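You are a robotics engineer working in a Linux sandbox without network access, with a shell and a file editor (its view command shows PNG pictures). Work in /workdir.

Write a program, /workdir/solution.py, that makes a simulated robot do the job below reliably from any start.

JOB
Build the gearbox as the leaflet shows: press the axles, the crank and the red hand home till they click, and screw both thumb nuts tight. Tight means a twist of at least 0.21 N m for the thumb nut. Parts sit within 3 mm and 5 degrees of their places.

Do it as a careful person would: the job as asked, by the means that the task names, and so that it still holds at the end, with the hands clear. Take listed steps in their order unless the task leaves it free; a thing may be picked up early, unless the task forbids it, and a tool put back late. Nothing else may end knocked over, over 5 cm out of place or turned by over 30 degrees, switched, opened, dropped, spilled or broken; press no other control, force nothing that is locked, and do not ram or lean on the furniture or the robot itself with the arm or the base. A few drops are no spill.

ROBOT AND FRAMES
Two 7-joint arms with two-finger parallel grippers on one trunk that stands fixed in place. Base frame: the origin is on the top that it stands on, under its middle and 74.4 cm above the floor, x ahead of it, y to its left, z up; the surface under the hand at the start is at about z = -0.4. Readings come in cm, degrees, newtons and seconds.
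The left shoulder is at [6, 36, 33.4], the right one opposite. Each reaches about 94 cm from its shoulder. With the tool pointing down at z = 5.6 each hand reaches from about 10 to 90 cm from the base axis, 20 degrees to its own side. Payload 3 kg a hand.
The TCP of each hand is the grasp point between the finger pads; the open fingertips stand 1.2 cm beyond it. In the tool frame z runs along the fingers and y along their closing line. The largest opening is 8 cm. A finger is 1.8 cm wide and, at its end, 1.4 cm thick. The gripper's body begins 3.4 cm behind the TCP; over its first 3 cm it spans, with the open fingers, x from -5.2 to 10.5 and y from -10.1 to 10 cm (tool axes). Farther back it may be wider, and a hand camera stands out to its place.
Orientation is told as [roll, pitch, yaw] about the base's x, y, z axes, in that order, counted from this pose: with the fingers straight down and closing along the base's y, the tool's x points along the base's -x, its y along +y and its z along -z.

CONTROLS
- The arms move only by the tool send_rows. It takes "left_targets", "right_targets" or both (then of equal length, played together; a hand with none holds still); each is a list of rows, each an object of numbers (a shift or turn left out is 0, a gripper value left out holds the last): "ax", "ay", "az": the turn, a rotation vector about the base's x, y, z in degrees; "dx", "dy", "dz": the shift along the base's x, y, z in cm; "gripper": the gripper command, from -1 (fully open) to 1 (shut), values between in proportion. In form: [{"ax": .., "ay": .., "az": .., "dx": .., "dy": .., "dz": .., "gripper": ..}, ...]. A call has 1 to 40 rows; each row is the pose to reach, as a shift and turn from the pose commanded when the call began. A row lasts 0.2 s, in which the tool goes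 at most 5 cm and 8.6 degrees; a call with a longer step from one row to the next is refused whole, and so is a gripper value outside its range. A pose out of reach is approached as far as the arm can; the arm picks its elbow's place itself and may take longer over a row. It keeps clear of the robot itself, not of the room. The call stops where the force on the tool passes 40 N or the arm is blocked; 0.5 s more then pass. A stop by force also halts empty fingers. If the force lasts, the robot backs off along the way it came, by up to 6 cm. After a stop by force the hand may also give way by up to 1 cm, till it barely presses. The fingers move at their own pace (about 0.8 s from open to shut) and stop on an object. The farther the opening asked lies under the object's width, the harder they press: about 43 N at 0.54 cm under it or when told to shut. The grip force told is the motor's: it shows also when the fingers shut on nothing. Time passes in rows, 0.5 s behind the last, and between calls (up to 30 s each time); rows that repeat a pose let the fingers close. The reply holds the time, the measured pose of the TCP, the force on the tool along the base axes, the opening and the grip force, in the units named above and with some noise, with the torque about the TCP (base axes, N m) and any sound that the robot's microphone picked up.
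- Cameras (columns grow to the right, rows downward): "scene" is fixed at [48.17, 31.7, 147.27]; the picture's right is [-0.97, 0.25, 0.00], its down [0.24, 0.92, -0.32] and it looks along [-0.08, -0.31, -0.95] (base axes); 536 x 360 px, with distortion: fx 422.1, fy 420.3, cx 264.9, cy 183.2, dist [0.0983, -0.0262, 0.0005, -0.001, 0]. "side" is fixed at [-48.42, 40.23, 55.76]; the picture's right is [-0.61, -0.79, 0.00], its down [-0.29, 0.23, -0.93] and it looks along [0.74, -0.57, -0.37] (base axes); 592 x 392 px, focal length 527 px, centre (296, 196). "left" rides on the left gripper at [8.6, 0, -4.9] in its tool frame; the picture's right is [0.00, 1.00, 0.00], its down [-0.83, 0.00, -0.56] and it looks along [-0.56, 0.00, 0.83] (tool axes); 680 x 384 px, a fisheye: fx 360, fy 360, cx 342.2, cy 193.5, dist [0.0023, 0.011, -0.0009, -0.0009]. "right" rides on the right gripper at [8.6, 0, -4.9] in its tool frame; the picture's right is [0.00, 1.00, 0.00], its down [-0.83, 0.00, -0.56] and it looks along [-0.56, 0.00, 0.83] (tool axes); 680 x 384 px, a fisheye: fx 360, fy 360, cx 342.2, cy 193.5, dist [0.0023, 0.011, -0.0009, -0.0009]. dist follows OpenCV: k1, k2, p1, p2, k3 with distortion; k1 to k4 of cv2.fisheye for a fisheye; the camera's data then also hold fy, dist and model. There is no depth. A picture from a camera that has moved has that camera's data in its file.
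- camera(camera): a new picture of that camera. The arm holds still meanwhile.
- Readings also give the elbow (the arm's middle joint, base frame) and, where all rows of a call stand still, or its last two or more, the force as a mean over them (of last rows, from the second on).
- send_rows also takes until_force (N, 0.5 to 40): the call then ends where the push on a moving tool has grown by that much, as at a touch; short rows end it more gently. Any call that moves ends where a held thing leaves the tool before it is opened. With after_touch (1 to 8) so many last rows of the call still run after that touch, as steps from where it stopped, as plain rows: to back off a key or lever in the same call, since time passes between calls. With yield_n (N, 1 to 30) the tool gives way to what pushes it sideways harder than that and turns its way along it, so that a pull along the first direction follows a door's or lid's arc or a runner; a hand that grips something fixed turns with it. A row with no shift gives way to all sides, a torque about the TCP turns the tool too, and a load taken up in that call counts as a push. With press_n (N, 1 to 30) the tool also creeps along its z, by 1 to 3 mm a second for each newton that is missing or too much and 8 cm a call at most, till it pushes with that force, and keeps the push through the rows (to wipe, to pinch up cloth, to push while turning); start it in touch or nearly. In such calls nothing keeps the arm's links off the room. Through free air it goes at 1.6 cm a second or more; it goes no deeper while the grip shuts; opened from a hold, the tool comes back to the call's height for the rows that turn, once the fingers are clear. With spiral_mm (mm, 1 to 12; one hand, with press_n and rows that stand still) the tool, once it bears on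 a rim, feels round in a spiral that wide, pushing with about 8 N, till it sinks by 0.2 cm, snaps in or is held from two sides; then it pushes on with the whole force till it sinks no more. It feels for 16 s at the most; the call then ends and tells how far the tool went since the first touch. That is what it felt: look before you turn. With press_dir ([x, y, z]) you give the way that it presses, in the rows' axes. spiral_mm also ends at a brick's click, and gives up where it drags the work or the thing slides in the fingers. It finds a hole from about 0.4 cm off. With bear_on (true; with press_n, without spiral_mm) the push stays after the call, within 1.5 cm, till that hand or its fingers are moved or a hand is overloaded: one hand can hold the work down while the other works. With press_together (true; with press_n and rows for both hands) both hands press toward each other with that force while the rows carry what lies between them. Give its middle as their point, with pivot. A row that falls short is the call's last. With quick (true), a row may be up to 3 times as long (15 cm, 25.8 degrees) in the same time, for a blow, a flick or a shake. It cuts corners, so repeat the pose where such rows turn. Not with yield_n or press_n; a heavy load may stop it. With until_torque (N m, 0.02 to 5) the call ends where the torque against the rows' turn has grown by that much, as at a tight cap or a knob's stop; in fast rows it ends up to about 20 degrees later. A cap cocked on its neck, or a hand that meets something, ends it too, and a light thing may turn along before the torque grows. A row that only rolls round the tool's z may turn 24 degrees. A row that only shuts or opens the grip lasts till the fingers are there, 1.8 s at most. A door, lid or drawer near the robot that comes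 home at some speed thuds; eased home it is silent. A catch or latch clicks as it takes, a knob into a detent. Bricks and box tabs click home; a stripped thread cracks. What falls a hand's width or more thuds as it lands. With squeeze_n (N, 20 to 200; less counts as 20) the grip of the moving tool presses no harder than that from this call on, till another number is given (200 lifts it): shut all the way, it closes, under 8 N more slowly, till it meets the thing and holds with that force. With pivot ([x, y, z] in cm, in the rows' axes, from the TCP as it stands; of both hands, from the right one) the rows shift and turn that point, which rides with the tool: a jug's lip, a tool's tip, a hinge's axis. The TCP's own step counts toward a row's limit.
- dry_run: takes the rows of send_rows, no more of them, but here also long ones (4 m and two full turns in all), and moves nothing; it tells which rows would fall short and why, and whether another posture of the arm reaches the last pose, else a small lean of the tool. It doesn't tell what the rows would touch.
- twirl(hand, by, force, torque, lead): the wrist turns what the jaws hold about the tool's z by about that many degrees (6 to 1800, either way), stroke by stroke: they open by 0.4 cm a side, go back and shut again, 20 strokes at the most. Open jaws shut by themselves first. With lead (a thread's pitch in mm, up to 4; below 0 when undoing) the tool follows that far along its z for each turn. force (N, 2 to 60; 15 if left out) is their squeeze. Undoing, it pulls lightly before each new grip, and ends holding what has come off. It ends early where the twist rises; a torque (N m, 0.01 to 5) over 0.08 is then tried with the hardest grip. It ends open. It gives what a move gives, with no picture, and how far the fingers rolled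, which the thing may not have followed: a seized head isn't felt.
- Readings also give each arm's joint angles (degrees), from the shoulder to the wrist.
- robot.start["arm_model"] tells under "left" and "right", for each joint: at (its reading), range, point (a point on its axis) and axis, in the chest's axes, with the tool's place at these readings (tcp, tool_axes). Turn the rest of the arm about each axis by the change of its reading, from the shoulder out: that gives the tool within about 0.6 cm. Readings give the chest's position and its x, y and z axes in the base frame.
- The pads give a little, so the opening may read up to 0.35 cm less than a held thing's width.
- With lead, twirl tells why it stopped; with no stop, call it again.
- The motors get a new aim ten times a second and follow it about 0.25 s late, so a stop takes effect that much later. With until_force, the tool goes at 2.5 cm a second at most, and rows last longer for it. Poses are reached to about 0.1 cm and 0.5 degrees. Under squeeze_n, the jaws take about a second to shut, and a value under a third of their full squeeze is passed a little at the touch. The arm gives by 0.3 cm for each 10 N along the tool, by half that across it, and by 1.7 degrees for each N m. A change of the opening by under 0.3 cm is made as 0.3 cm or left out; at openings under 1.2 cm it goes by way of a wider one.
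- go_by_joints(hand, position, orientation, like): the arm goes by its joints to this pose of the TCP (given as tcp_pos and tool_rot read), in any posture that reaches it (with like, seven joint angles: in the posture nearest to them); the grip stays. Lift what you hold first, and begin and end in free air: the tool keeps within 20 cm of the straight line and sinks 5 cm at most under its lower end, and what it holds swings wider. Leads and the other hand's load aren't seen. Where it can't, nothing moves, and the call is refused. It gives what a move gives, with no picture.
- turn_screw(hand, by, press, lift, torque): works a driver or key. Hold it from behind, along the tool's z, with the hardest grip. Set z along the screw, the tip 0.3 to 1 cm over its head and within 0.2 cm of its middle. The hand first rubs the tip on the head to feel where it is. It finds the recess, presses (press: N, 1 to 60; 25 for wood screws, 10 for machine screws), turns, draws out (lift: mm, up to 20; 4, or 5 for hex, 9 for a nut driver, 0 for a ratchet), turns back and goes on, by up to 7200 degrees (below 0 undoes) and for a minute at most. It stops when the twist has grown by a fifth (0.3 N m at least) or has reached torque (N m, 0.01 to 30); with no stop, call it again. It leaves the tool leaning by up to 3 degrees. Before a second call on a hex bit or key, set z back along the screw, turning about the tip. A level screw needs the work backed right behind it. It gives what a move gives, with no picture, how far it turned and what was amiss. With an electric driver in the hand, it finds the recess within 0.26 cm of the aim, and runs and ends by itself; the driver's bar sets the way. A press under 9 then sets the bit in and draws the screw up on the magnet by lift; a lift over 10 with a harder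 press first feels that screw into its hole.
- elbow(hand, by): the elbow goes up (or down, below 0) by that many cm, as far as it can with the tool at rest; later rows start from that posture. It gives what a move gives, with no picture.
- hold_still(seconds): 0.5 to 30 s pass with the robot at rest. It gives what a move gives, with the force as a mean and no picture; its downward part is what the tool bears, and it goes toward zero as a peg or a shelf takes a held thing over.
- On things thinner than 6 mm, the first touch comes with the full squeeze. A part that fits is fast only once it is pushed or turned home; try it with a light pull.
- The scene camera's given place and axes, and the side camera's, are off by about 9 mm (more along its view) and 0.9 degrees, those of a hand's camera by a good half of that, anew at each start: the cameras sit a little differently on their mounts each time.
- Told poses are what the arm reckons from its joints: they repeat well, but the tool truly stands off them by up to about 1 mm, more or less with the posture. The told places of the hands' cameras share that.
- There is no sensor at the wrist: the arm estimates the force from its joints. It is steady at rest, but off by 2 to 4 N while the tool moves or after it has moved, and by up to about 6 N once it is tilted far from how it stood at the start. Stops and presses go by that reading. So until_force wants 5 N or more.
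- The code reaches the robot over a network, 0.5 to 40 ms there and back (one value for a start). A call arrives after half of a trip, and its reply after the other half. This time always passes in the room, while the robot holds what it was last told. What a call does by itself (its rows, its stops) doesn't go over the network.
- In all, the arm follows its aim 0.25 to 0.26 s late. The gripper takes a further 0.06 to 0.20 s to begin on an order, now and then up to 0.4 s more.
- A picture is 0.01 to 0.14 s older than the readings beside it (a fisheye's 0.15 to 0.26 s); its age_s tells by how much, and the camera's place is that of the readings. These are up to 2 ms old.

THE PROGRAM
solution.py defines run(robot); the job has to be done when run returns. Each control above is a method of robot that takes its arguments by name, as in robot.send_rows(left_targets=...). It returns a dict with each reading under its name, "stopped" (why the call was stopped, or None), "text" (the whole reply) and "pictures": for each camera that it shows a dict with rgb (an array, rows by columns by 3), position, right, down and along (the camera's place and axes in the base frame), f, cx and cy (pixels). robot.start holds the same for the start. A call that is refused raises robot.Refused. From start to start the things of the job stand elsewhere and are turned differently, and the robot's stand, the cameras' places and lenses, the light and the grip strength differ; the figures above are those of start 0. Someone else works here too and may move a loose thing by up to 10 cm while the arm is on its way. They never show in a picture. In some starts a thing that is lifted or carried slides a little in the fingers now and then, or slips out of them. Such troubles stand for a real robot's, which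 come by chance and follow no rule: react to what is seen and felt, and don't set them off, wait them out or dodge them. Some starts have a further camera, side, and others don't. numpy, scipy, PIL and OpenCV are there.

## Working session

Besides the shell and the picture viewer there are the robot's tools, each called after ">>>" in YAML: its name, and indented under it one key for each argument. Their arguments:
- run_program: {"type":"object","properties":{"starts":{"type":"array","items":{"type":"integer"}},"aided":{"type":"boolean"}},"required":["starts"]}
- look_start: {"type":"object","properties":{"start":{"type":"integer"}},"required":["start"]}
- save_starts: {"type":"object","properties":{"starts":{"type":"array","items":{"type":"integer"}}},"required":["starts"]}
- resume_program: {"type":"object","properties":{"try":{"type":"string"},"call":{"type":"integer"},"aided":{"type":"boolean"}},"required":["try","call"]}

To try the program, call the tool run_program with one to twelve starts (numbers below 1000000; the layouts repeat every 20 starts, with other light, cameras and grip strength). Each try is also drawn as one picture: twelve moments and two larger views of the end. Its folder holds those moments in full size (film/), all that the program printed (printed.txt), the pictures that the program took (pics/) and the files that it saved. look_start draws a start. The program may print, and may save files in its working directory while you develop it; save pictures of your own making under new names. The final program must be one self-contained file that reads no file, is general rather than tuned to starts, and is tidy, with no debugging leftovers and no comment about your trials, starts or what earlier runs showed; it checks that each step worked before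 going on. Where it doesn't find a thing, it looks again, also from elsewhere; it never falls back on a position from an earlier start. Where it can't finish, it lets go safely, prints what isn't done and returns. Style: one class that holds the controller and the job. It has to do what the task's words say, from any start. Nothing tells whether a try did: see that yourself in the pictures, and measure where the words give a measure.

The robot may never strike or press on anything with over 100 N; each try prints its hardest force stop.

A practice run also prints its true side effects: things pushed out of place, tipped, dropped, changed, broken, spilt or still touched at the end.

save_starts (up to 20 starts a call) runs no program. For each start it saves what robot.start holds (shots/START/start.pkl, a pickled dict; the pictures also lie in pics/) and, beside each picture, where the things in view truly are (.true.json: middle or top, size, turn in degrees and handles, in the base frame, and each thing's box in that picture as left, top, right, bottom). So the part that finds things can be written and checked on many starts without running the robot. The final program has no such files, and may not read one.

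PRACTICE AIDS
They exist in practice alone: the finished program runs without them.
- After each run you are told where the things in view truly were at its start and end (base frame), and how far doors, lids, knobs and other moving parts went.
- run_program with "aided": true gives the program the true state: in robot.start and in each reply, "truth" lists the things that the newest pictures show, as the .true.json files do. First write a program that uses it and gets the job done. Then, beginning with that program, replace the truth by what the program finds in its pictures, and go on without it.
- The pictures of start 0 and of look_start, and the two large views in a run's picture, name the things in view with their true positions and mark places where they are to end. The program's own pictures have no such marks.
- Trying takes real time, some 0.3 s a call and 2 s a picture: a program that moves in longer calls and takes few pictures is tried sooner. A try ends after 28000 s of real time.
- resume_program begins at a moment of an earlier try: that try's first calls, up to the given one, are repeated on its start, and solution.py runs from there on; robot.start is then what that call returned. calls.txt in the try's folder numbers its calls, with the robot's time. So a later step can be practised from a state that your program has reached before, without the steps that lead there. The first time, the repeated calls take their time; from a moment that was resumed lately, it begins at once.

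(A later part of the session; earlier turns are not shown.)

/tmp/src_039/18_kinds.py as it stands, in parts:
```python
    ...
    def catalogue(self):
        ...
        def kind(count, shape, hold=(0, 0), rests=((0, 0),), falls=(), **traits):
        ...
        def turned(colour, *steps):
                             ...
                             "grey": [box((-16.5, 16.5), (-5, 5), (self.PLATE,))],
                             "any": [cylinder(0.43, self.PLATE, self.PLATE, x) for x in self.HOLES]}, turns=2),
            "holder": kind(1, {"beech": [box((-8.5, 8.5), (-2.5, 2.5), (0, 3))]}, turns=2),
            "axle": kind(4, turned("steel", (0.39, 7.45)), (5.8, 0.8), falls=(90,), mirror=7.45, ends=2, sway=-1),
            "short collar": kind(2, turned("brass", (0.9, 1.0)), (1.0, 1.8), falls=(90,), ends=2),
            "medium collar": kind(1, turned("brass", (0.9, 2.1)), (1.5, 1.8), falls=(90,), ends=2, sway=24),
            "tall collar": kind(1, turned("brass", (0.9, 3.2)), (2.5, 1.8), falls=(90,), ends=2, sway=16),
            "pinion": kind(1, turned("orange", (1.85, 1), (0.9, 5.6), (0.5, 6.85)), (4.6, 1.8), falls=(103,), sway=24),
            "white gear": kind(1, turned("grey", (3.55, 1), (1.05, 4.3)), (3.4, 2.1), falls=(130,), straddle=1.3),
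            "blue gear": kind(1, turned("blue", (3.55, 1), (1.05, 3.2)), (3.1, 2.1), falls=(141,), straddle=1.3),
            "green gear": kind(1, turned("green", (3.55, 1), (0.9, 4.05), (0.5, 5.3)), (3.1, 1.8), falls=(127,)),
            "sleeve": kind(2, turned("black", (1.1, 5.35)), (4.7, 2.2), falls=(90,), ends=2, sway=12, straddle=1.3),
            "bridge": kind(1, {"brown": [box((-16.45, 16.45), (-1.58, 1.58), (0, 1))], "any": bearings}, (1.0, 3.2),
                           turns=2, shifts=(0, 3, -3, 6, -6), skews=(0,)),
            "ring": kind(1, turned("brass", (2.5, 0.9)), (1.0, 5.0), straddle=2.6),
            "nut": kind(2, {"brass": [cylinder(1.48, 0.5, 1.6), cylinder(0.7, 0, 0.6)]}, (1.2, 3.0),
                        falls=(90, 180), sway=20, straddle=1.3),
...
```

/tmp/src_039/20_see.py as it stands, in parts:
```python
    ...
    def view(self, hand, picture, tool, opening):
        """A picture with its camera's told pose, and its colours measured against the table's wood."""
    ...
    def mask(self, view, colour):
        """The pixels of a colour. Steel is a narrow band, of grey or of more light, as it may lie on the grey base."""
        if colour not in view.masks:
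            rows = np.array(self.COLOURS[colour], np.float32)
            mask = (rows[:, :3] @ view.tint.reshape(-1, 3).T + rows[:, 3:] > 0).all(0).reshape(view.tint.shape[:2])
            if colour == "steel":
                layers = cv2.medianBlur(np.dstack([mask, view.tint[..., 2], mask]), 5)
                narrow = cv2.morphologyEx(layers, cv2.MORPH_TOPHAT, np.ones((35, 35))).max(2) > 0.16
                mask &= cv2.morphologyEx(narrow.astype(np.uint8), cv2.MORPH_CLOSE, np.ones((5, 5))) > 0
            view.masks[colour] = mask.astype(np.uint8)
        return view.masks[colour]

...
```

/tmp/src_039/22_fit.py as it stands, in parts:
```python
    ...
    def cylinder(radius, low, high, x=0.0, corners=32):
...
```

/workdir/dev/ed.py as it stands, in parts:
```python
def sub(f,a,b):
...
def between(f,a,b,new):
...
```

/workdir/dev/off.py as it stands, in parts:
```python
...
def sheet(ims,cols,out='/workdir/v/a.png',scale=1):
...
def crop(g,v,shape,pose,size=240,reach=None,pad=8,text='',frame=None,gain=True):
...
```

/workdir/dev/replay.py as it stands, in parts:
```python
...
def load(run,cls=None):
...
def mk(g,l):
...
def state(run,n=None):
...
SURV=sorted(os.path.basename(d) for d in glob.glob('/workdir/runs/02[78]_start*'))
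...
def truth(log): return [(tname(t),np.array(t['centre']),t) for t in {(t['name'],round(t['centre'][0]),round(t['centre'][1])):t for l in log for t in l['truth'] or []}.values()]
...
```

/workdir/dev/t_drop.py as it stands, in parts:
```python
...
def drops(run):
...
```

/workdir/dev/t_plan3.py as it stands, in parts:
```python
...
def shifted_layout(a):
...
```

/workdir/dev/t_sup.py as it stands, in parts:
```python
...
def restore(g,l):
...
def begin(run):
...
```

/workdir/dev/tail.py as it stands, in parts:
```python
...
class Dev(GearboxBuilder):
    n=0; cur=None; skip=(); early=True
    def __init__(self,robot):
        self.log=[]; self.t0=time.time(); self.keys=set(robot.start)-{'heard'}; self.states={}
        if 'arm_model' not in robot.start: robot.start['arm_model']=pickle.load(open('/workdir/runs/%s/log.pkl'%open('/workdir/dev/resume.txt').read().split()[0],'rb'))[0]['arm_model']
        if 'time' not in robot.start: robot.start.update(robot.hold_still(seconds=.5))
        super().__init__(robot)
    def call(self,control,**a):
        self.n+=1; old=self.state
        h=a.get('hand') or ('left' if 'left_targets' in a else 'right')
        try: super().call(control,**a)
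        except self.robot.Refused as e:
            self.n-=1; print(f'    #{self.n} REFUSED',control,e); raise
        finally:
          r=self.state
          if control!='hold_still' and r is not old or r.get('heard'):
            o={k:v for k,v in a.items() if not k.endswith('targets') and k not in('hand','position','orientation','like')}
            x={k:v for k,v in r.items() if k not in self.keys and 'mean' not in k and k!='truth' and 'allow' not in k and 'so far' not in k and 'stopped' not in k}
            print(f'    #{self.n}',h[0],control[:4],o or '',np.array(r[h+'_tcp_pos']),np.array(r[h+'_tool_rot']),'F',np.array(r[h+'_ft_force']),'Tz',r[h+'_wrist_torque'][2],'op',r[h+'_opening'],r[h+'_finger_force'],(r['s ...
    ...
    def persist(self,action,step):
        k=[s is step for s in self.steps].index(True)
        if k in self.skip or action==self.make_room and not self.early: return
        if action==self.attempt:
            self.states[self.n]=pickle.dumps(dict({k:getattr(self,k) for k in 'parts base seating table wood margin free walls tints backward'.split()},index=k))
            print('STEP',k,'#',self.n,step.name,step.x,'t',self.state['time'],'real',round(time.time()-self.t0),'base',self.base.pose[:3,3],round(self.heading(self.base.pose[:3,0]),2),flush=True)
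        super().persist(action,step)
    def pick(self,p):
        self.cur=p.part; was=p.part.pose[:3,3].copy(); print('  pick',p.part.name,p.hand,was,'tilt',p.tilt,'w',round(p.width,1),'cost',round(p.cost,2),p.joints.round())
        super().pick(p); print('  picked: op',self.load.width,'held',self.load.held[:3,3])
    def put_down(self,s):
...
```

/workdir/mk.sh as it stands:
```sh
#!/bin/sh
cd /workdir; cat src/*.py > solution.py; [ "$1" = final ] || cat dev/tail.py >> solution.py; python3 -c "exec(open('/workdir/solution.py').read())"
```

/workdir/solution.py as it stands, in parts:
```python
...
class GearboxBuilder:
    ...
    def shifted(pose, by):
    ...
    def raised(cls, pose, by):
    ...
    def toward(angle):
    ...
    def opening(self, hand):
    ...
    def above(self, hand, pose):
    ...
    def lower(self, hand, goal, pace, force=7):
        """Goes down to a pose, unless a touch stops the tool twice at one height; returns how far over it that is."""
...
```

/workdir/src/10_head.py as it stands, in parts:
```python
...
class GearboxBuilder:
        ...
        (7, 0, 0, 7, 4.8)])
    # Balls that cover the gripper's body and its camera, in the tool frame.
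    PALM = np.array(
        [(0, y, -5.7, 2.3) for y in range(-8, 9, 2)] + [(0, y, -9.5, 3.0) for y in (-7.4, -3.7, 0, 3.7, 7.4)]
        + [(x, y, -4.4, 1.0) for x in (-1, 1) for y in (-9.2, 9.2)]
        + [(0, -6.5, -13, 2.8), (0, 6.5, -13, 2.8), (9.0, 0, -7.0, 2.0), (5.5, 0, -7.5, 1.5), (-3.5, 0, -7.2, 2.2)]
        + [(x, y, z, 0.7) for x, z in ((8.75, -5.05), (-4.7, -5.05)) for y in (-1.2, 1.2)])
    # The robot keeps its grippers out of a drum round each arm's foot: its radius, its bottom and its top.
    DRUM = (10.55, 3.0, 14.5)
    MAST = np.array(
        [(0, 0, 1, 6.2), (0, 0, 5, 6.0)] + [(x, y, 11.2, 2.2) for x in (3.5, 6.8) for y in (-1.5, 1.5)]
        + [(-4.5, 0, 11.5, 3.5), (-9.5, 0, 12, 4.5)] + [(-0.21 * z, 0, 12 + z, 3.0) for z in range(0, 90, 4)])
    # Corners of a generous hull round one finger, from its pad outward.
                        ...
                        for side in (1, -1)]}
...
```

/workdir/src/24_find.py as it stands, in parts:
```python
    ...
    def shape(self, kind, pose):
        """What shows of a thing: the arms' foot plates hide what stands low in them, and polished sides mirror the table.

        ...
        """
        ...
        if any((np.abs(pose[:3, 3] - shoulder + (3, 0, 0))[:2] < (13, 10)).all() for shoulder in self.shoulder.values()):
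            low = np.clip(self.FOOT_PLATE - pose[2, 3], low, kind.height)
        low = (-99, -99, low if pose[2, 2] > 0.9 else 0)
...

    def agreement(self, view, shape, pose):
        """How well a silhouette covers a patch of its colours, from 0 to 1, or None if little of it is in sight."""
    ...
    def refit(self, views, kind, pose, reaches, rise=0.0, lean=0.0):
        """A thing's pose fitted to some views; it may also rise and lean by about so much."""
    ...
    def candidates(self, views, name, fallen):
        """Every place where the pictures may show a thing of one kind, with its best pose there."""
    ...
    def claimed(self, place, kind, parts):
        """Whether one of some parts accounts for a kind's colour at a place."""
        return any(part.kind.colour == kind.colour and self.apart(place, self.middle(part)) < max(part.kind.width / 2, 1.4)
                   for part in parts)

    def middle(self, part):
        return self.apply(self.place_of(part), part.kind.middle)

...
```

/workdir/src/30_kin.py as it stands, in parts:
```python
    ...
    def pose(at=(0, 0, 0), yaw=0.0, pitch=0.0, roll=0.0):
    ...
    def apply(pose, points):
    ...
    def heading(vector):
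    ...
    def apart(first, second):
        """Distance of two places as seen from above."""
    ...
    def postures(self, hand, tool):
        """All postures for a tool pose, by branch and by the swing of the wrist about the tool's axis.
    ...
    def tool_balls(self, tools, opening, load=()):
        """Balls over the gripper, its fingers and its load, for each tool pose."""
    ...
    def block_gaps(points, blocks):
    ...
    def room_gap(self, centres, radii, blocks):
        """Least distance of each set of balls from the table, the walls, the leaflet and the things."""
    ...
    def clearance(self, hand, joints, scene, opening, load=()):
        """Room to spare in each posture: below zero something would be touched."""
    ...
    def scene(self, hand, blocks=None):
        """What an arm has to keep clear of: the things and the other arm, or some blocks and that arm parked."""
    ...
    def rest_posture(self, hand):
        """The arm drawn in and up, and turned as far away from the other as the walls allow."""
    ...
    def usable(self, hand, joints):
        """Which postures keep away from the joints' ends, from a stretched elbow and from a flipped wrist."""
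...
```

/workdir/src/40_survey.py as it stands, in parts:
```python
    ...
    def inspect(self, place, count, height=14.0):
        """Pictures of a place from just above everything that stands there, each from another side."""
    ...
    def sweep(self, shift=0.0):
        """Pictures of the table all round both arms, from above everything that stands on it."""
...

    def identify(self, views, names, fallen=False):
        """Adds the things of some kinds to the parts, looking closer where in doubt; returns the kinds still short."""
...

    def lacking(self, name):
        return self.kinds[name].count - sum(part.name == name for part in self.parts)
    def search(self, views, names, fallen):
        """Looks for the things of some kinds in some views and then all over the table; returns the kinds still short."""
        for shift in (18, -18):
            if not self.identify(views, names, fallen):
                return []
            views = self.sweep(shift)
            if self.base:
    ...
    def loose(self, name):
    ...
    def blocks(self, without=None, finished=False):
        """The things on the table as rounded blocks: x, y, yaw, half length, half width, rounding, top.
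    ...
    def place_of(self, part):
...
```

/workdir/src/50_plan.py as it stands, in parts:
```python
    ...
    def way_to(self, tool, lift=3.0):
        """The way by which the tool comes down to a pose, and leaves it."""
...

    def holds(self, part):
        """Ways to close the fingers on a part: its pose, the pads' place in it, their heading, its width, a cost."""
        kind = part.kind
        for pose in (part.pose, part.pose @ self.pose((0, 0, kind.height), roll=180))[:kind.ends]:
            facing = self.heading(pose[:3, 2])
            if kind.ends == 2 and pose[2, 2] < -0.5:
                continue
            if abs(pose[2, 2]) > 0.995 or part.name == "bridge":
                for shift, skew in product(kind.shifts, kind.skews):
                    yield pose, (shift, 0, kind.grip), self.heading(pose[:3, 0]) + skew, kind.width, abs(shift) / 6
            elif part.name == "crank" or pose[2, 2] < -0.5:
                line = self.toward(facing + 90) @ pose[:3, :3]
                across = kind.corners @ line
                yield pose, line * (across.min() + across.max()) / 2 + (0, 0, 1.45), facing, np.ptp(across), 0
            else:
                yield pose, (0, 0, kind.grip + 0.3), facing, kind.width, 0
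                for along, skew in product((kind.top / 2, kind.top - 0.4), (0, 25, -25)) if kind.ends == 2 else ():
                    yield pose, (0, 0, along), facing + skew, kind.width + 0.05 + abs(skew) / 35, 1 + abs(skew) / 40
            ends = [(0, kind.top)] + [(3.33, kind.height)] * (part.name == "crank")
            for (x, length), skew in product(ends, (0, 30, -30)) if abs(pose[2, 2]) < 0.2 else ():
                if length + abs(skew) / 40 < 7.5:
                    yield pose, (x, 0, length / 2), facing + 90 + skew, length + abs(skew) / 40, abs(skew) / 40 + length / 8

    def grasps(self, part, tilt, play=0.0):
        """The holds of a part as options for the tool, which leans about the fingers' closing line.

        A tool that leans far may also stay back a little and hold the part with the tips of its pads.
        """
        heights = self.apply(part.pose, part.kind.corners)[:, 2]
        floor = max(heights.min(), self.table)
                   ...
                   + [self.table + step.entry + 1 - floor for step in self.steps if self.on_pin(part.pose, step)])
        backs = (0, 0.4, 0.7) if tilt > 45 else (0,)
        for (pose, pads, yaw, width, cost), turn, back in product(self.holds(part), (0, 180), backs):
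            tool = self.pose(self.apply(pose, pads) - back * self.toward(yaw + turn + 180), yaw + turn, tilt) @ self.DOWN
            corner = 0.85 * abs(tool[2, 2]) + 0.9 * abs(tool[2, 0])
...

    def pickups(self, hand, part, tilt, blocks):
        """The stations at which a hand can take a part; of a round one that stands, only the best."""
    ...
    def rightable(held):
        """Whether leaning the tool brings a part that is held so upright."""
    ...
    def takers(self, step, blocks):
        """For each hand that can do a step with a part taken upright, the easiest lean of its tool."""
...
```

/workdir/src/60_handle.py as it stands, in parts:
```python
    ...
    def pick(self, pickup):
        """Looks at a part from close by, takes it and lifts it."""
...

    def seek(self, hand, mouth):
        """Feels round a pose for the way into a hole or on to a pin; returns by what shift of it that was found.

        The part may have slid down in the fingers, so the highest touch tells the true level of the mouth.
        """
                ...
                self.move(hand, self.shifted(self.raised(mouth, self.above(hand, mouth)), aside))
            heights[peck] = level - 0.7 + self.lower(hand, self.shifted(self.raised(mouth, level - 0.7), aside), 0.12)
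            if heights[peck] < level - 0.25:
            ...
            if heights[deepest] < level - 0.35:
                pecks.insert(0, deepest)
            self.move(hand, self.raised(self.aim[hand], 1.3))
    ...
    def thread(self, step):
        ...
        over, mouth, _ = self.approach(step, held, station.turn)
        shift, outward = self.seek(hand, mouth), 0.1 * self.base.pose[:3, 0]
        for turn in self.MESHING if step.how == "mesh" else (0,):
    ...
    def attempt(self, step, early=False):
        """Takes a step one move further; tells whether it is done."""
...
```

```bash
cd /workdir/dev; OMP_NUM_THREADS=1 timeout 570 python3 t_drop2.py 2>&1 | tail -5 | cut -c1-900
```

```text
029_start41 125 axle none; 147 axle none; 171 axle 0.95/0.15 up 0.00 z -0.0 1s; 197 axle 0.75/0.38 up -0.29 z 0.0 3s; 235 sleeve 0.80/0.00 up 1.00 z -0.0 0s; 259 pinion 0.90/0.00 up -0.22 z 0.0 0s; 284 short collar 0.96/0.00 up 1.00 z 0.0 0s; 312 nut 0.90/0.00 up 1.00 z -0.1 0s; 337 red hand 0.95/0.00 up -1.00 z 0.1 1s; 362 blue gear 0.90/0.00 up 1.00 z -0.0 0s
029_start43 96 axle 0.58/0.41 up 0.00 z 1.6 2s; 125 axle 0.85/0.45 up -0.02 z 2.1 5s; 156 axle 0.79/0.55 up 0.00 z -0.0 2s; 182 axle 0.79/0.78 up 0.00 z 0.0 3s; 207 tall collar 0.79/0.00 up 0.00 z 1.8 1s; 231 sleeve 0.83/0.00 up 1.00 z 0.0 1s; 259 pinion 0.90/0.00 up -0.22 z 0.0 0s; 284 short collar 0.92/0.00 up 1.00 z 0.0 1s; 313 nut 0.91/0.48 up 1.00 z -0.1 1s; 338 red hand 0.92/0.00 up -1.00 z 0.1 1s; 362 white gear none
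029_start48 103 axle 0.90/0.39 up 0.00 z 0.0 2s; 131 axle 0.90/0.00 up 0.00 z 0.0 2s; 157 tall collar 0.86/0.52 up 0.00 z 1.8 1s; 183 sleeve 0.89/0.37 up 0.00 z -0.0 1s; 209 short collar 0.91/0.00 up 1.00 z 0.0 1s; 233 nut 0.97/0.00 up 1.00 z 0.0 1s; 261 red hand 0.96/0.00 up 0.00 z 0.0 1s; 285 white gear none; 309 blue gear 0.90/0.00 up 1.00 z -0.0 0s
029_start57 102 tall collar 0.87/0.00 up 0.00 z 1.8 1s; 126 sleeve 0.77/0.00 up 1.00 z -0.0 1s; 152 pinion 0.96/0.35 up -0.22 z 0.0 1s; 190 nut 0.99/0.00 up -1.00 z 0.0 1s; 217 red hand 0.87/0.00 up -1.00 z 0.0 1s; 247 white gear none; 271 blue gear 0.92/0.00 up 1.00 z -0.0 0s
```

```bash
cd /workdir/dev; cat > /tmp/t3.py <<'E'
import sys; sys.path.insert(0,'/workdir/dev')
from t_drop import *
ims=[]
for run in ('029_start43','029_start48','029_start57'):
    for g,n,name,where,V,L in drops(run):
        if name=='white gear':
            c=[c for nn,c,_ in truth(L) if nn==name][0]; sh={'x':[g.cylinder(7,0,0)]}
            for v in V[:3]:
                u=SimpleNamespace(**{**vars(v),'rgb':np.dstack([g.mask(v,'grey')*np.clip((v.tint[...,2]+.8)*200,0,255)]*3).astype('uint8')})
                ims.append(np.vstack([crop(g,w,{},g.pose(c),140,None,0,'',sh,gain=w is v) for w in (v,u)]))
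sheet(ims,9,'/workdir/v/b.png')
E
OMP_NUM_THREADS=1 python3 /tmp/t3.py
```

```text
(no output)
```

View /workdir/v/b.png

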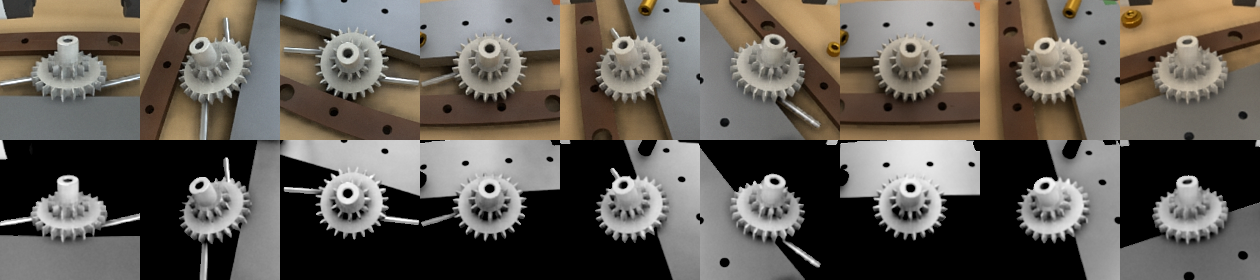

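```bash
cd /workdir && cat > /tmp/e.py <<'E'
import sys; sys.path.insert(0,'dev')
from ed import *
F='src/24_find.py'; S='src/40_survey.py'
sub('src/20_see.py','''"""The pixels of a colour. Steel is a narrow band, of grey or of more light, as it may lie on the grey base."""''',
'''"""The pixels of a colour.

        Two are told from the grey base by their pattern: steel is a narrow band, and white is nowhere wide and smooth.
        """''')
sub('src/20_see.py',"""            view.masks[colour] = mask""","""            if colour == "white":
                light = cv2.GaussianBlur(view.tint[..., 2], (0, 0), 1.3)
                smooth = (mask & (cv2.morphologyEx(light, cv2.MORPH_GRADIENT, np.ones((3, 3))) < 0.06)).astype(np.uint8)
                wide = cv2.distanceTransform(cv2.medianBlur(smooth, 5), cv2.DIST_L2, 3) > 14
                mask &= cv2.distanceTransform((~wide).astype(np.uint8), cv2.DIST_L2, 3) > 18
                mask &= cv2.dilate(cv2.erode(mask.astype(np.uint8), np.ones((11, 11))), np.ones((25, 25))) > 0
            view.masks[colour] = mask""")
sub('src/15_things.py',"""    FOOT_PLATE""","""    COLOURS["white"] = COLOURS["grey"]
    FOOT_PLATE""")
sub('src/18_kinds.py','turned("grey",','turned("white",')
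between(F,"        return any(part.kind.colour == kind.colour and","    def middle","""        return any(self.apart(place, self.middle(part)) < max(part.kind.width / 2, 1.4,
                                                              part.kind.height / 2 * np.hypot(*part.pose[:2, 2]))
                   for part in parts if part.kind.colour == kind.colour)

""")
between(S,"    def identify(","    def lacking(",'''    def identify(self, views, names, fallen=False, least=0.55):
        """Adds the things of some kinds to the parts, looking closer where in doubt; returns the kinds still short."""
        inspected, doubts = [], [None]
        while doubts and len(inspected) < 12 - 7 * fallen:
            colours = {self.kinds[name].colour for name in names if self.lacking(name)}
            found = [part for name, kind in self.kinds.items() if kind.colour in colours
                     for part in self.candidates(views, name, fallen)]
            seen, doubts = list(self.parts), []
            for part in sorted(found, key=lambda part: -part.belief):
                if not self.claimed(self.middle(part), part.kind, seen):
                    seen.append(part)
                    close = any(self.apart(self.middle(part), place) < 3 for place in inspected)
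                    if part.name in names and self.lacking(part.name) and part.belief > (least if close else 0.75 + fallen):
                        self.parts.append(part)
                    elif part.belief > least - 0.2 and not close:
                        doubts.append(part)
            colours = {self.kinds[name].colour for name in names if self.lacking(name)}
            doubts = {part.kind.colour: self.middle(part) for part in doubts[::-1] if part.kind.colour in colours}
            for place in doubts.values():
                inspected.append(place)
                views = views + self.inspect(place, 3)
        return [name for name in names if self.lacking(name)]

''')
between(S,"        for shift in (18, -18):","            views = self.sweep(shift)","""        for shift in (18, -18):
            if not self.identify(views, names, fallen, 0.68 if fallen else 0.55):
                return []
""")
E
python3 /tmp/e.py; cd dev; sed -i "s/g.mask(v,'grey')/g.mask(v,'white')/" /tmp/t3.py; OMP_NUM_THREADS=1 timeout 570 python3 t_drop2.py 2>&1 | tail -5 | grep -oE "[0-9]+ white gear[^;]*|Error.*"; OMP_NUM_THREADS=1 python3 /tmp/t3.py; cat t_id.py | cut -c1-200
```

```text
362 white gear 0.76/0.00 up 0.96 z 0.1 1s
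285 white gear 0.80/0.46 up 1.00 z 1.7 2s
247 white gear 0.77/0.46 up 1.00 z 1.8 2s
from replay import *
from multiprocessing import Pool
def one(r):
    g,log=state(r); T=truth(log); S=[mk(g,l) for l in log if not l['cur']][4:]; t0=time.time()
    g.parts=[]
    found=sorted((p for n in g.kinds if n!='axle' for p in g.candidates(S,n,False)),key=lambda p:-p.belief)
    g.parts=[]; false=[]; seen=[]
    for p in found:
        if not any(g.apart(g.middle(p),g.middle(o))<1.5 for o in seen):
            seen.append(p); (g.parts if g.lacking(p.name) else false).append(p)
    h=[p for p in g.parts if p.name=='holder'][0]
    g.parts+=[g.part('axle',h.pose@g.pose((s,0,.6)),1) for s in (-6,-2,2,6)]
    out=report(g,T)[0]
    return r,g.parts,false,out,time.time()-t0
if __name__=='__main__':
    R=Pool(2).map(one,[r for r in SURV if len(sys.argv)<2 or r[9:] in sys.argv[1:]]); B={}
    for r,P,F,out,t in R:
        print(r[9:],f'{t:.0f}s',out,'low',[f'{p.name}{p.pose[:2,3].round()} {p.belief:.2f}' for p in P if p.belief<.65],'false',[f'{p.name}{p.pose[:2,3].round()} {p.belief:.2f}' for p in F if p.belief
        for p in P: B.setdefault(p.name,[]).append(p.belief)
    print({k:(round(min(v),2),round(float(np.median(v)),2)) for k,v in B.items()})
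    pickle.dump(R,open('/workdir/data/id.pkl','wb'))
```

View /workdir/v/b.png

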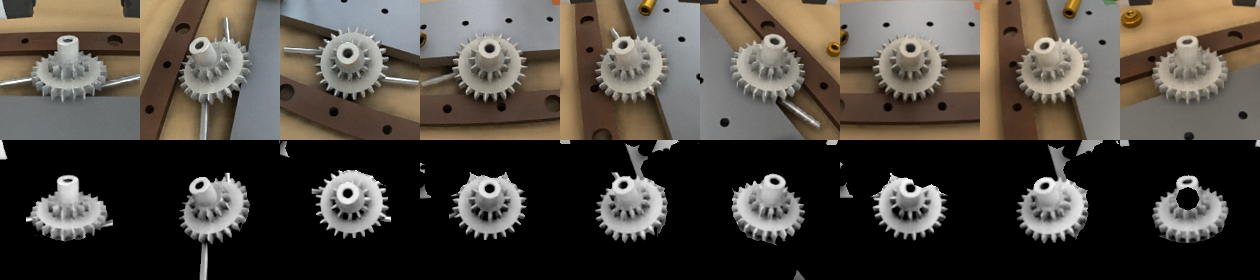

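```bash
cd /workdir/dev; cat > /tmp/t4.py <<'E'
import sys; sys.path.insert(0,'/workdir/dev')
from t_sup import *
from multiprocessing import Pool
def one(r):
    if r[:3]!='039':
        g,log=state(r); c=[c for n,c,t in truth(log) if n=='white gear'][0]; S=[mk(g,l) for l in log if not l['cur']][4:]; g.parts=[]
        C=g.candidates(S,'white gear',False)
        return r[9:]+':%.2f/%.2f'%(max([p.belief for p in C if g.apart(p.pose[:3,3],c)<1.5]+[0]),max([p.belief for p in C if g.apart(p.pose[:3,3],c)>1.5]+[0]))
    g,log=begin(r); o=''
    for l in log:
        if l['by'].startswith('pick') and l['cur']=='white gear':
            restore(g,l); v=mk(g,l); p=[q for q in g.parts if q.name==l['cur']][0]; R=[]
            for k in 0,1:
                if k: v.masks['white']=g.mask(v,'grey')
                P=g.refit([v],p.kind,p.pose,(24,14,8,5,4)); R.append((P,g.agreement(v,g.shape(p.kind,P),P)))
            o+=' pick%s:%.2f(%.2f) d%.2f'%(r[9:],R[0][1],R[1][1],g.apart(R[0][0][:3,3],R[1][0][:3,3]))
    return o
print(*Pool(2).map(one,SURV+['039_start%d'%s for s in (10,21,23,24,25,35)]))
E
OMP_NUM_THREADS=1 timeout 570 python3 /tmp/t4.py;  OMP_NUM_THREADS=1 timeout 560 python3 t_plan3.py 21 36
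```

```text
20:0.93/0.55 21:0.88/0.56 22:0.72/0.57 23:0.94/0.53 24:0.86/0.55 25:0.85/0.48 26:0.94/0.50 27:0.90/0.50 28:0.93/0.49 30:0.90/0.53 31:0.90/0.55 32:0.94/0.55 33:0.93/0.51 34:0.93/0.51 35:0.93/0.48 36:0.91/0.60 37:0.89/0.48 38:0.93/0.52 39:0.90/0.60  pick10:0.79(0.84) d0.03  pick21:0.87(0.87) d0.00  pick23:0.80(0.86) d0.00  pick24:0.82(0.87) d0.00 pick24:0.75(0.63) d0.63  pick25:0.88(0.88) d0.00  pick35:0.85(0.85) d0.00
21 base [29.  3.] -94 time 52
   short collar right [ 19. -37.] tilt 50 c 2.2 d 0.4 2s
   tall collar right [ 16. -26.] tilt 50 c 2.1 d 0.4 2s
  relay  crank right [11. 26.] tilt -24 w 3.5 c 3.1 -> [42. 20.] up 0.0 c 3.4 4s
  relay  crank left [42. 20.] tilt 32 w 5.1 c 1.3 -> [42. 20.] up 1.0 c 0.8 4s
36 base [29.  1.] -94 time 49
  relay early bridge left [39.  4.] tilt 0 w 3.2 c 1.3 -> [42. 10.] up 1.0 c 1.2 0s
  NOWAY medium collar no h [array([ 14., -29.])] 5s
  relay  crank left [30. 43.] tilt -24 w 5.1 c 1.1 -> [40. 48.] up 1.0 c 0.3 1s
```

```bash
cd /workdir; sed -i 's/self.apply(pose, pads) - back \* self.toward(yaw + turn + 180)/self.apply(pose, pads) + back * self.toward(yaw + turn)/' src/50_plan.py; cd dev; cat > /tmp/t5.py <<'E'
import sys; sys.path.insert(0,'/workdir/dev')
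from t_plan3 import *
g=shifted_layout('36'); p=g.loose('medium collar')[0]; h='right'; print(p.pose[:3,3],g.apart(p.pose[:3,3],g.shoulder[h]),g.table); sc=g.scene(h,g.blocks(p))
for tilt in 50,56,60:
  R=[]
  for o in g.grasps(p,tilt,.7):
    C,r=g.tool_balls(np.array(o.way),o.opening); b=np.linalg.norm(C[...,:2]-g.shoulder[h][:2],axis=2)
    d=np.max([b-10.55,3-C[...,2],C[...,2]-14.5],0)-r
    R.append((d.min().round(2),d.min(0).argmin(),g.room_gap(C,r,sc.blocks).min().round(2),round(o.cost,1),round(g.heading(-o.way[-1][:3,0]))))
  print(tilt,np.array(sorted(R)[-4:]).tolist())
print(len(g.PALM))
E
OMP_NUM_THREADS=1 python3 /tmp/t5.py
```

```text
[ 14.332 -28.627  -0.515] 11.139995078812925 -0.5116625351123811
50 [[-1.18, 24.0, 0.54, 3.3, 59.0], [-1.18, 24.0, 0.74, 2.7, 44.0], [-1.09, 23.0, 0.54, 3.3, 29.0], [-0.88, 24.0, 0.54, 3.3, 44.0]]
56 [[-0.13, 28.0, 0.4, 3.8, 59.0], [-0.11, 24.0, 0.4, 3.2, 44.0], [-0.03, 23.0, 0.4, 3.8, 29.0], [0.19, 24.0, 0.4, 3.8, 44.0]]
60 [[-0.42, 28.0, 0.4, 3.6, 59.0], [-0.31, 28.0, 0.4, 2.8, 44.0], [-0.26, 32.0, 0.4, 3.6, 29.0], [0.09, 28.0, 0.4, 3.6, 44.0]]
27
```

```bash
cd /workdir; sed -i 's/DRUM = (10.55,/DRUM = (10.42,/' src/10_head.py; cd dev; OMP_NUM_THREADS=1 timeout 560 python3 t_plan3.py 36 21
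cat > /tmp/t6.py <<'E'
import sys; sys.path.insert(0,'/workdir/dev')
from t_sup import *
import t_plan3 as T
g,log=begin('039_start41'); l=[l for l in log if l['n']>800][0]; restore(g,l); g.state=dict(g.state)
for h in g.HANDS: g.state[h+'_joint angles']=g.rest_posture(h)
g.parts=[p for p in g.parts if p.name!='axle' or p.seat is not None or p.pose[1,3]>45]; g.__class__=T.Sim; g.phase=''; g.t=time.time()
print([p.pose[:3,3] for p in g.loose('axle')])
try:
    for k in range(4):
        if g.attempt(g.steps[2]): break
except g.Setback as e: print(e.args[0])
E
OMP_NUM_THREADS=1 python3 /tmp/t6.py
```

```text
36 base [29.  1.] -94 time 45
  relay early medium collar right [ 14. -29.] tilt 56 w 1.8 c 4.0 -> [ 42. -36.] up 1.0 c 0.1 8s
  relay early bridge left [39.  4.] tilt 0 w 3.2 c 1.3 -> [42. 10.] up 1.0 c 1.2 0s
  relay  crank left [30. 43.] tilt -24 w 5.1 c 1.1 -> [40. 48.] up 1.0 c 0.3 1s
21 base [29.  3.] -94 time 43
   short collar right [ 19. -37.] tilt 50 c 2.2 d 0.4 2s
   tall collar right [ 16. -26.] tilt 50 c 2.1 d 0.4 2s
  relay  crank left [11. 26.] tilt -41 w 5.1 c 3.9 -> [42. 20.] up 1.0 c 0.2 3s
[array([21.806, 50.261,  0.347])]
no hand gets at the axle
```

```bash
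cd /workdir/dev; cat >> /tmp/t6.py <<'E'
p=g.loose('axle')[0]; B=g.blocks(p); print(p.pose.round(2)[:3], g.apply(p.pose,p.kind.corners)[:,2].max(), g.table)
for tilt in 0,20,-20,32,-32,41,56:
    G=list(g.grasps(p,tilt,.7)); print(tilt,len(G),[(h[0],[(round(s.cost,1),round(s.width,1),bool(g.rightable(s.held))) for s in g.pickups(h,p,tilt,B)][:3]) for h in g.HANDS])
print([vars(t) for t in g.takers(g.steps[2],B)])
print([(q.name,g.place_of(q)[:3,3].round()) for q in g.parts if q.name=='axle'])
E
OMP_NUM_THREADS=1 python3 /tmp/t6.py | sed 's/np.float64//g'
```

```text
[array([21.806, 50.261,  0.347])]
no hand gets at the axle
[[-0.    0.68 -0.74 21.81]
 [-0.   -0.74 -0.68 50.26]
 [-1.    0.    0.    0.35]] 0.7367949149383969 -0.05049871945973208
0 32 [('l', []), ('r', [])]
20 32 [('l', []), ('r', [])]
-20 32 [('l', []), ('r', [])]
32 32 [('l', []), ('r', [])]
-32 32 [('l', []), ('r', [])]
41 32 [('l', []), ('r', [])]
56 0 [('l', []), ('r', [])]
[{'hand': 'left', 'tilt': 41, 'cost': (1.7119133456008393)}, {'hand': 'right', 'tilt': -20, 'cost': (0.7844236451209029)}]
[('axle', array([28., 41.,  1.])), ('axle', array([28., 35.,  1.])), ('axle', array([22., 50.,  0.]))]
```

```bash
cd /workdir/dev; sed -i '/^for tilt in 0,20/,$d' /tmp/t6.py; cat >> /tmp/t6.py <<'E'
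h='left'; sc=g.scene(h,B)
for tilt in 20,32,41,50:
  for o in g.grasps(p,tilt,.7):
    C,r=g.tool_balls(np.array(o.way),o.opening); b=np.linalg.norm(C[...,:2]-g.shoulder[h][:2],axis=2)
    d=(np.max([b-10.42,3-C[...,2],C[...,2]-14.5],0)-r).min()
    if d>0 and o.width<1:
        gp=g.block_gaps(C[-1],B)-r; J,sw=g.postures(h,o.way[-1]); J=J[g.usable(h,J)]
        print(tilt,o.way[-1][:3,3].round(1),round(d,2),g.room_gap(C,r,B).round(2),g.room_gap(C,r,()).round(2),gp.argmin(),len(J),len(J) and g.clearance(h,J,sc,o.opening).max().round(2))
E
OMP_NUM_THREADS=1 python3 /tmp/t6.py | tail -n +6
```

```text
20 [20.9 49.4  1.4] 1.57 [ 0.66 -0.3  -2.34] [7.28 3.52 0.52] 9 25 -2.54
20 [20.7 49.3  1.4] 0.07 [4.07 0.89 0.52] [7.28 3.52 0.52] 17 0 0
20 [21.6 50.1  1.4] 2.52 [ 0.57 -1.06 -2.96] [7.28 3.52 0.52] 9 30 -3.16
20 [21.4 49.9  1.4] 1.02 [3.85 0.91 0.35] [7.28 3.52 0.52] 28 0 0
32 [19.2 47.9  1.5] 1.4 [ 0.06 -0.85 -1.84] [6.95 3.56 0.56] 9 35 -2.04
32 [20.9 49.5  1.5] 3.77 [-0.09 -1.21 -2.41] [6.95 3.56 0.56] 9 35 -2.61
32 [19.2 47.9  1.5] 1.4 [ 0.06 -0.85 -1.84] [6.95 3.56 0.56] 9 35 -2.04
32 [21.6 50.1  1.5] 4.72 [ 0.35 -1.71 -1.71] [6.95 3.56 0.56] 1 35 -1.91
41 [17.5 46.3  1.5] 0.79 [ 0.22 -0.56 -2.21] [6.59 3.57 0.57] 18 39 -2.41
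41 [19.2 47.9  1.5] 3.17 [-1.08 -2.07 -2.9 ] [6.59 3.57 0.57] 9 39 -3.1
41 [21.  49.5  1.5] 5.54 [ 0.02 -1.66 -1.66] [6.59 3.57 0.57] 1 39 -1.86
41 [19.2 47.9  1.5] 3.17 [-1.08 -2.07 -2.9 ] [6.59 3.57 0.57] 9 39 -3.1
41 [21.7 50.1  1.5] 6.49 [ 0.84 -1.57 -1.57] [6.59 3.57 0.57] 1 39 -1.77
50 [17.5 46.3  1.5] 2.61 [-1.01 -1.8  -1.97] [6.12 3.55 0.55] 18 39 -2.17
50 [19.3 47.9  1.5] 4.98 [-1.32 -2.46 -2.46] [6.12 3.55 0.55] 9 39 -2.66
50 [16.8 45.7  1.5] 1.66 [-0.58 -0.87 -2.69] [6.12 3.55 0.55] 18 39 -2.89
50 [21.  49.5  1.5] 7.35 [ 0.8  -1.69 -1.69] [6.12 3.55 0.55] 1 39 -1.89
50 [19.3 47.9  1.5] 4.98 [-1.32 -2.46 -2.46] [6.12 3.55 0.55] 9 39 -2.66
50 [21.7 50.2  1.5] 8.3 [ 1.72 -1.12 -1.45] [6.12 3.55 0.55] 22 39 -1.65
```

```bash
cd /workdir && cat > /tmp/e.py <<'E'
import sys; sys.path.insert(0,'dev')
from ed import *
P='src/50_plan.py'; A='src/60_handle.py'
between(P,"    def holds(","    def grasps(",'''    def holds(self, part):
        """Ways to close the fingers on a part: its pose once held, the pads' place and heading, its width there."""
        def hold(at, yaw, width, cost=0.0, swivel=0):
            place = self.apply(pose, at)
            return SimpleNamespace(pose=self.pose(place, swivel) @ self.shifted(pose, -place), place=place, yaw=yaw + swivel,
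                                   width=width, span=width + abs(swivel) / 19, cost=cost + abs(swivel) / 25)

        kind = part.kind
        for pose in (part.pose, part.pose @ self.pose((0, 0, kind.height), roll=180))[:kind.ends]:
            facing = self.heading(pose[:3, 2])
            if kind.ends == 2 and pose[2, 2] < -0.5:
                continue
            if abs(pose[2, 2]) > 0.995 or part.name == "bridge":
                for shift, skew in product(kind.shifts, kind.skews):
                    yield hold((shift, 0, kind.grip), self.heading(pose[:3, 0]) + skew, kind.width, abs(shift) / 6)
            elif part.name == "crank" or pose[2, 2] < -0.5:
                line = self.toward(facing + 90) @ pose[:3, :3]
                across = kind.corners @ line
                yield hold(line * (across.min() + across.max()) / 2 + (0, 0, 1.45), facing, np.ptp(across))
            else:
                for swivel in (0, 25, -25, 50, -50) if kind.top > 3 else (0,):
                    yield hold((0, 0, kind.grip + 0.3), facing, kind.width, 0, swivel)
                    if part.name == "axle":
                        yield hold((0, 0, 4.2), facing, kind.width, 0.7, swivel)
            ends = [(0, kind.top)] + [(3.33, kind.height)] * (part.name == "crank")
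            for (x, length), swivel in product(ends, (0, 30, -30)) if abs(pose[2, 2]) < 0.2 else ():
                yield hold((x, 0, length / 2), facing + 90, length, length / 8, swivel)

''')
between(P,"        backs = (0, 0.4, 0.7)","    def pickups(",'''        for hold, turn, back in product(self.holds(part), (0, 180), (0, 0.4, 0.7) if tilt > 45 else (0,)):
            tool = self.pose(hold.place + back * self.toward(hold.yaw + turn), hold.yaw + turn, tilt) @ self.DOWN
            corner = 0.85 * abs(tool[2, 2]) + 0.9 * abs(tool[2, 0])
            body = (self.PALM[:, 3] - (self.PALM[:, :3] - (0, 0, self.PAD)) @ tool[2, :3]).max()
            tool[2, 3] = max(tool[2, 3] + (corner - 0.85 - back) * (hold.pose[2, 2] > 0.995),
                             floor + 0.05 + corner, self.table + 0.1 + body)
            if tool[2, 3] - corner + back < heights.max() - 0.45 and hold.span < 7.6:
                tool = self.shifted(tool, -self.PAD * tool[:3, 2])
                yield SimpleNamespace(part=part, pose=hold.pose, held=np.linalg.inv(tool) @ hold.pose, width=hold.width,
                                      tilt=tilt, way=self.way_to(tool, lift), opening=min(hold.span + play, 8),
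                                      cost=hold.cost + (tilt / 36) ** 2 + 2 * back)

''')
sub(A,"def seek(self, hand, mouth):","def seek(self, hand, mouth, depth=0.8):")
sub(A,'''"""Feels round a pose for the way into a hole or on to a pin; returns by what shift of it that was found.

        The part may have slid down in the fingers,''','''"""Feels round a pose till the part sinks so deep into a hole or on to a pin; returns the shift that did it.

        The part may have slid in the fingers,''')
between(A,"            heights[peck] = level - 0.7","                pecks.insert(0, deepest)","""            self.lower(hand, self.shifted(self.raised(mouth, level - depth - 0.35), aside), 0.12)
            heights[peck] = self.above(hand, mouth)
            if heights[peck] < level - depth:
                return aside + (0, 0, level)
            level, deepest = max(heights.values()), min(heights, key=heights.get)
            if heights[deepest] < level - depth - 0.05:
""")
sub(A,"self.seek(hand, mouth), 0.1","self.seek(hand, mouth, 0.4 if step.how == \"press\" else 0.8), 0.1")
T='dev/tail.py'
sub(T,"        self.n+=1; old=self.state\n","""        if self.load and self.fuse is not None:
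            self.fuse-=1
            if self.fuse<0 or control=='hold_still':
                self.fuse=None; h=self.load.hand; print('  DROP',self.cur.name,self.tool(h)[:3,3].round())
                for v in (1-min(self.opening(h)+1.2,8)/4,1): self.robot.send_rows(**{h+'_targets':[{'gripper':v}]}); self.n+=1
        self.n+=1; old=self.state
""")
sub(T,"    n=0; cur=None;","    fuse=None; todrop=0; drop=0; n=0; cur=None;")
sub(T,"        super().pick(p); print(","        if self.todrop: self.todrop=0; self.fuse=int(self.rng.integers(1,6))\n        super().pick(p); print(")
sub(T,"        if action==self.attempt:\n","        if action==self.attempt:\n            self.todrop=self.drop and self.rng.random()<self.drop\n")
E
python3 /tmp/e.py; cd dev; sed -i '/^h=.left.; sc/,$d' /tmp/t6.py; OMP_NUM_THREADS=1 python3 /tmp/t6.py | head -5; OMP_NUM_THREADS=1 timeout 560 python3 t_plan3.py 21 23; cd ..; cat > dev/fresh.py <<'E'
self.rng=np.random.default_rng(int(abs(self.table)*1e6)); self.drop=.3
E
./mk.sh; python3 -c "import ast;ast.parse(open('solution.py').read())"
```

```text
[array([21.806, 50.261,  0.347])]
no hand gets at the axle
[[-0.    0.68 -0.74 21.81]
 [-0.   -0.74 -0.68 50.26]
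 [-1.    0.    0.    0.35]] 0.7367949149383969 -0.05049871945973208
21 base [29.  3.] -94 time 43
   short collar right [ 19. -37.] tilt 50 c 2.2 d 0.4 2s
   tall collar right [ 16. -26.] tilt 50 c 2.1 d 0.4 2s
  relay  crank left [11. 26.] tilt -41 w 5.1 c 3.9 -> [42. 20.] up 1.0 c 0.2 3s
23 base [31. 15.] -90 time 32
   blue gear left [ 7. 52.] tilt 41 c 1.5 d 0.1 1s
     screw left tilt 20 c 1.3
  relay  crank left [38. 48.] tilt -10 w 5.1 c 0.3 -> [44. 20.] up 1.0 c 1.1 2s
```

```bash
cd /workdir && ls && wc -l src/*.py dev/tail.py && cat dev/fresh.py && cat mk.sh && ls runs | tail -15
```

```text
data
dev
mk.sh
pics
runs
shots
solution.py
src
start0
v
    61 src/10_head.py
    36 src/15_things.py
    38 src/16_init.py
    53 src/18_kinds.py
    84 src/20_see.py
   116 src/22_fit.py
   165 src/24_find.py
   412 src/30_kin.py
   200 src/40_survey.py
   168 src/50_plan.py
   318 src/60_handle.py
    85 dev/tail.py
  1736 total
self.rng=np.random.default_rng(int(abs(self.table)*1e6)); self.drop=.3
#!/bin/sh
cd /workdir; cat src/*.py > solution.py; [ "$1" = final ] || cat dev/tail.py >> solution.py; python3 -c "exec(open('/workdir/solution.py').read())"
036_start16
036_start4
037_start31
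038_start3
039_start10
039_start16
039_start18
039_start21
039_start23
039_start24
039_start25
039_start35
039_start36
039_start41
040_start3
```

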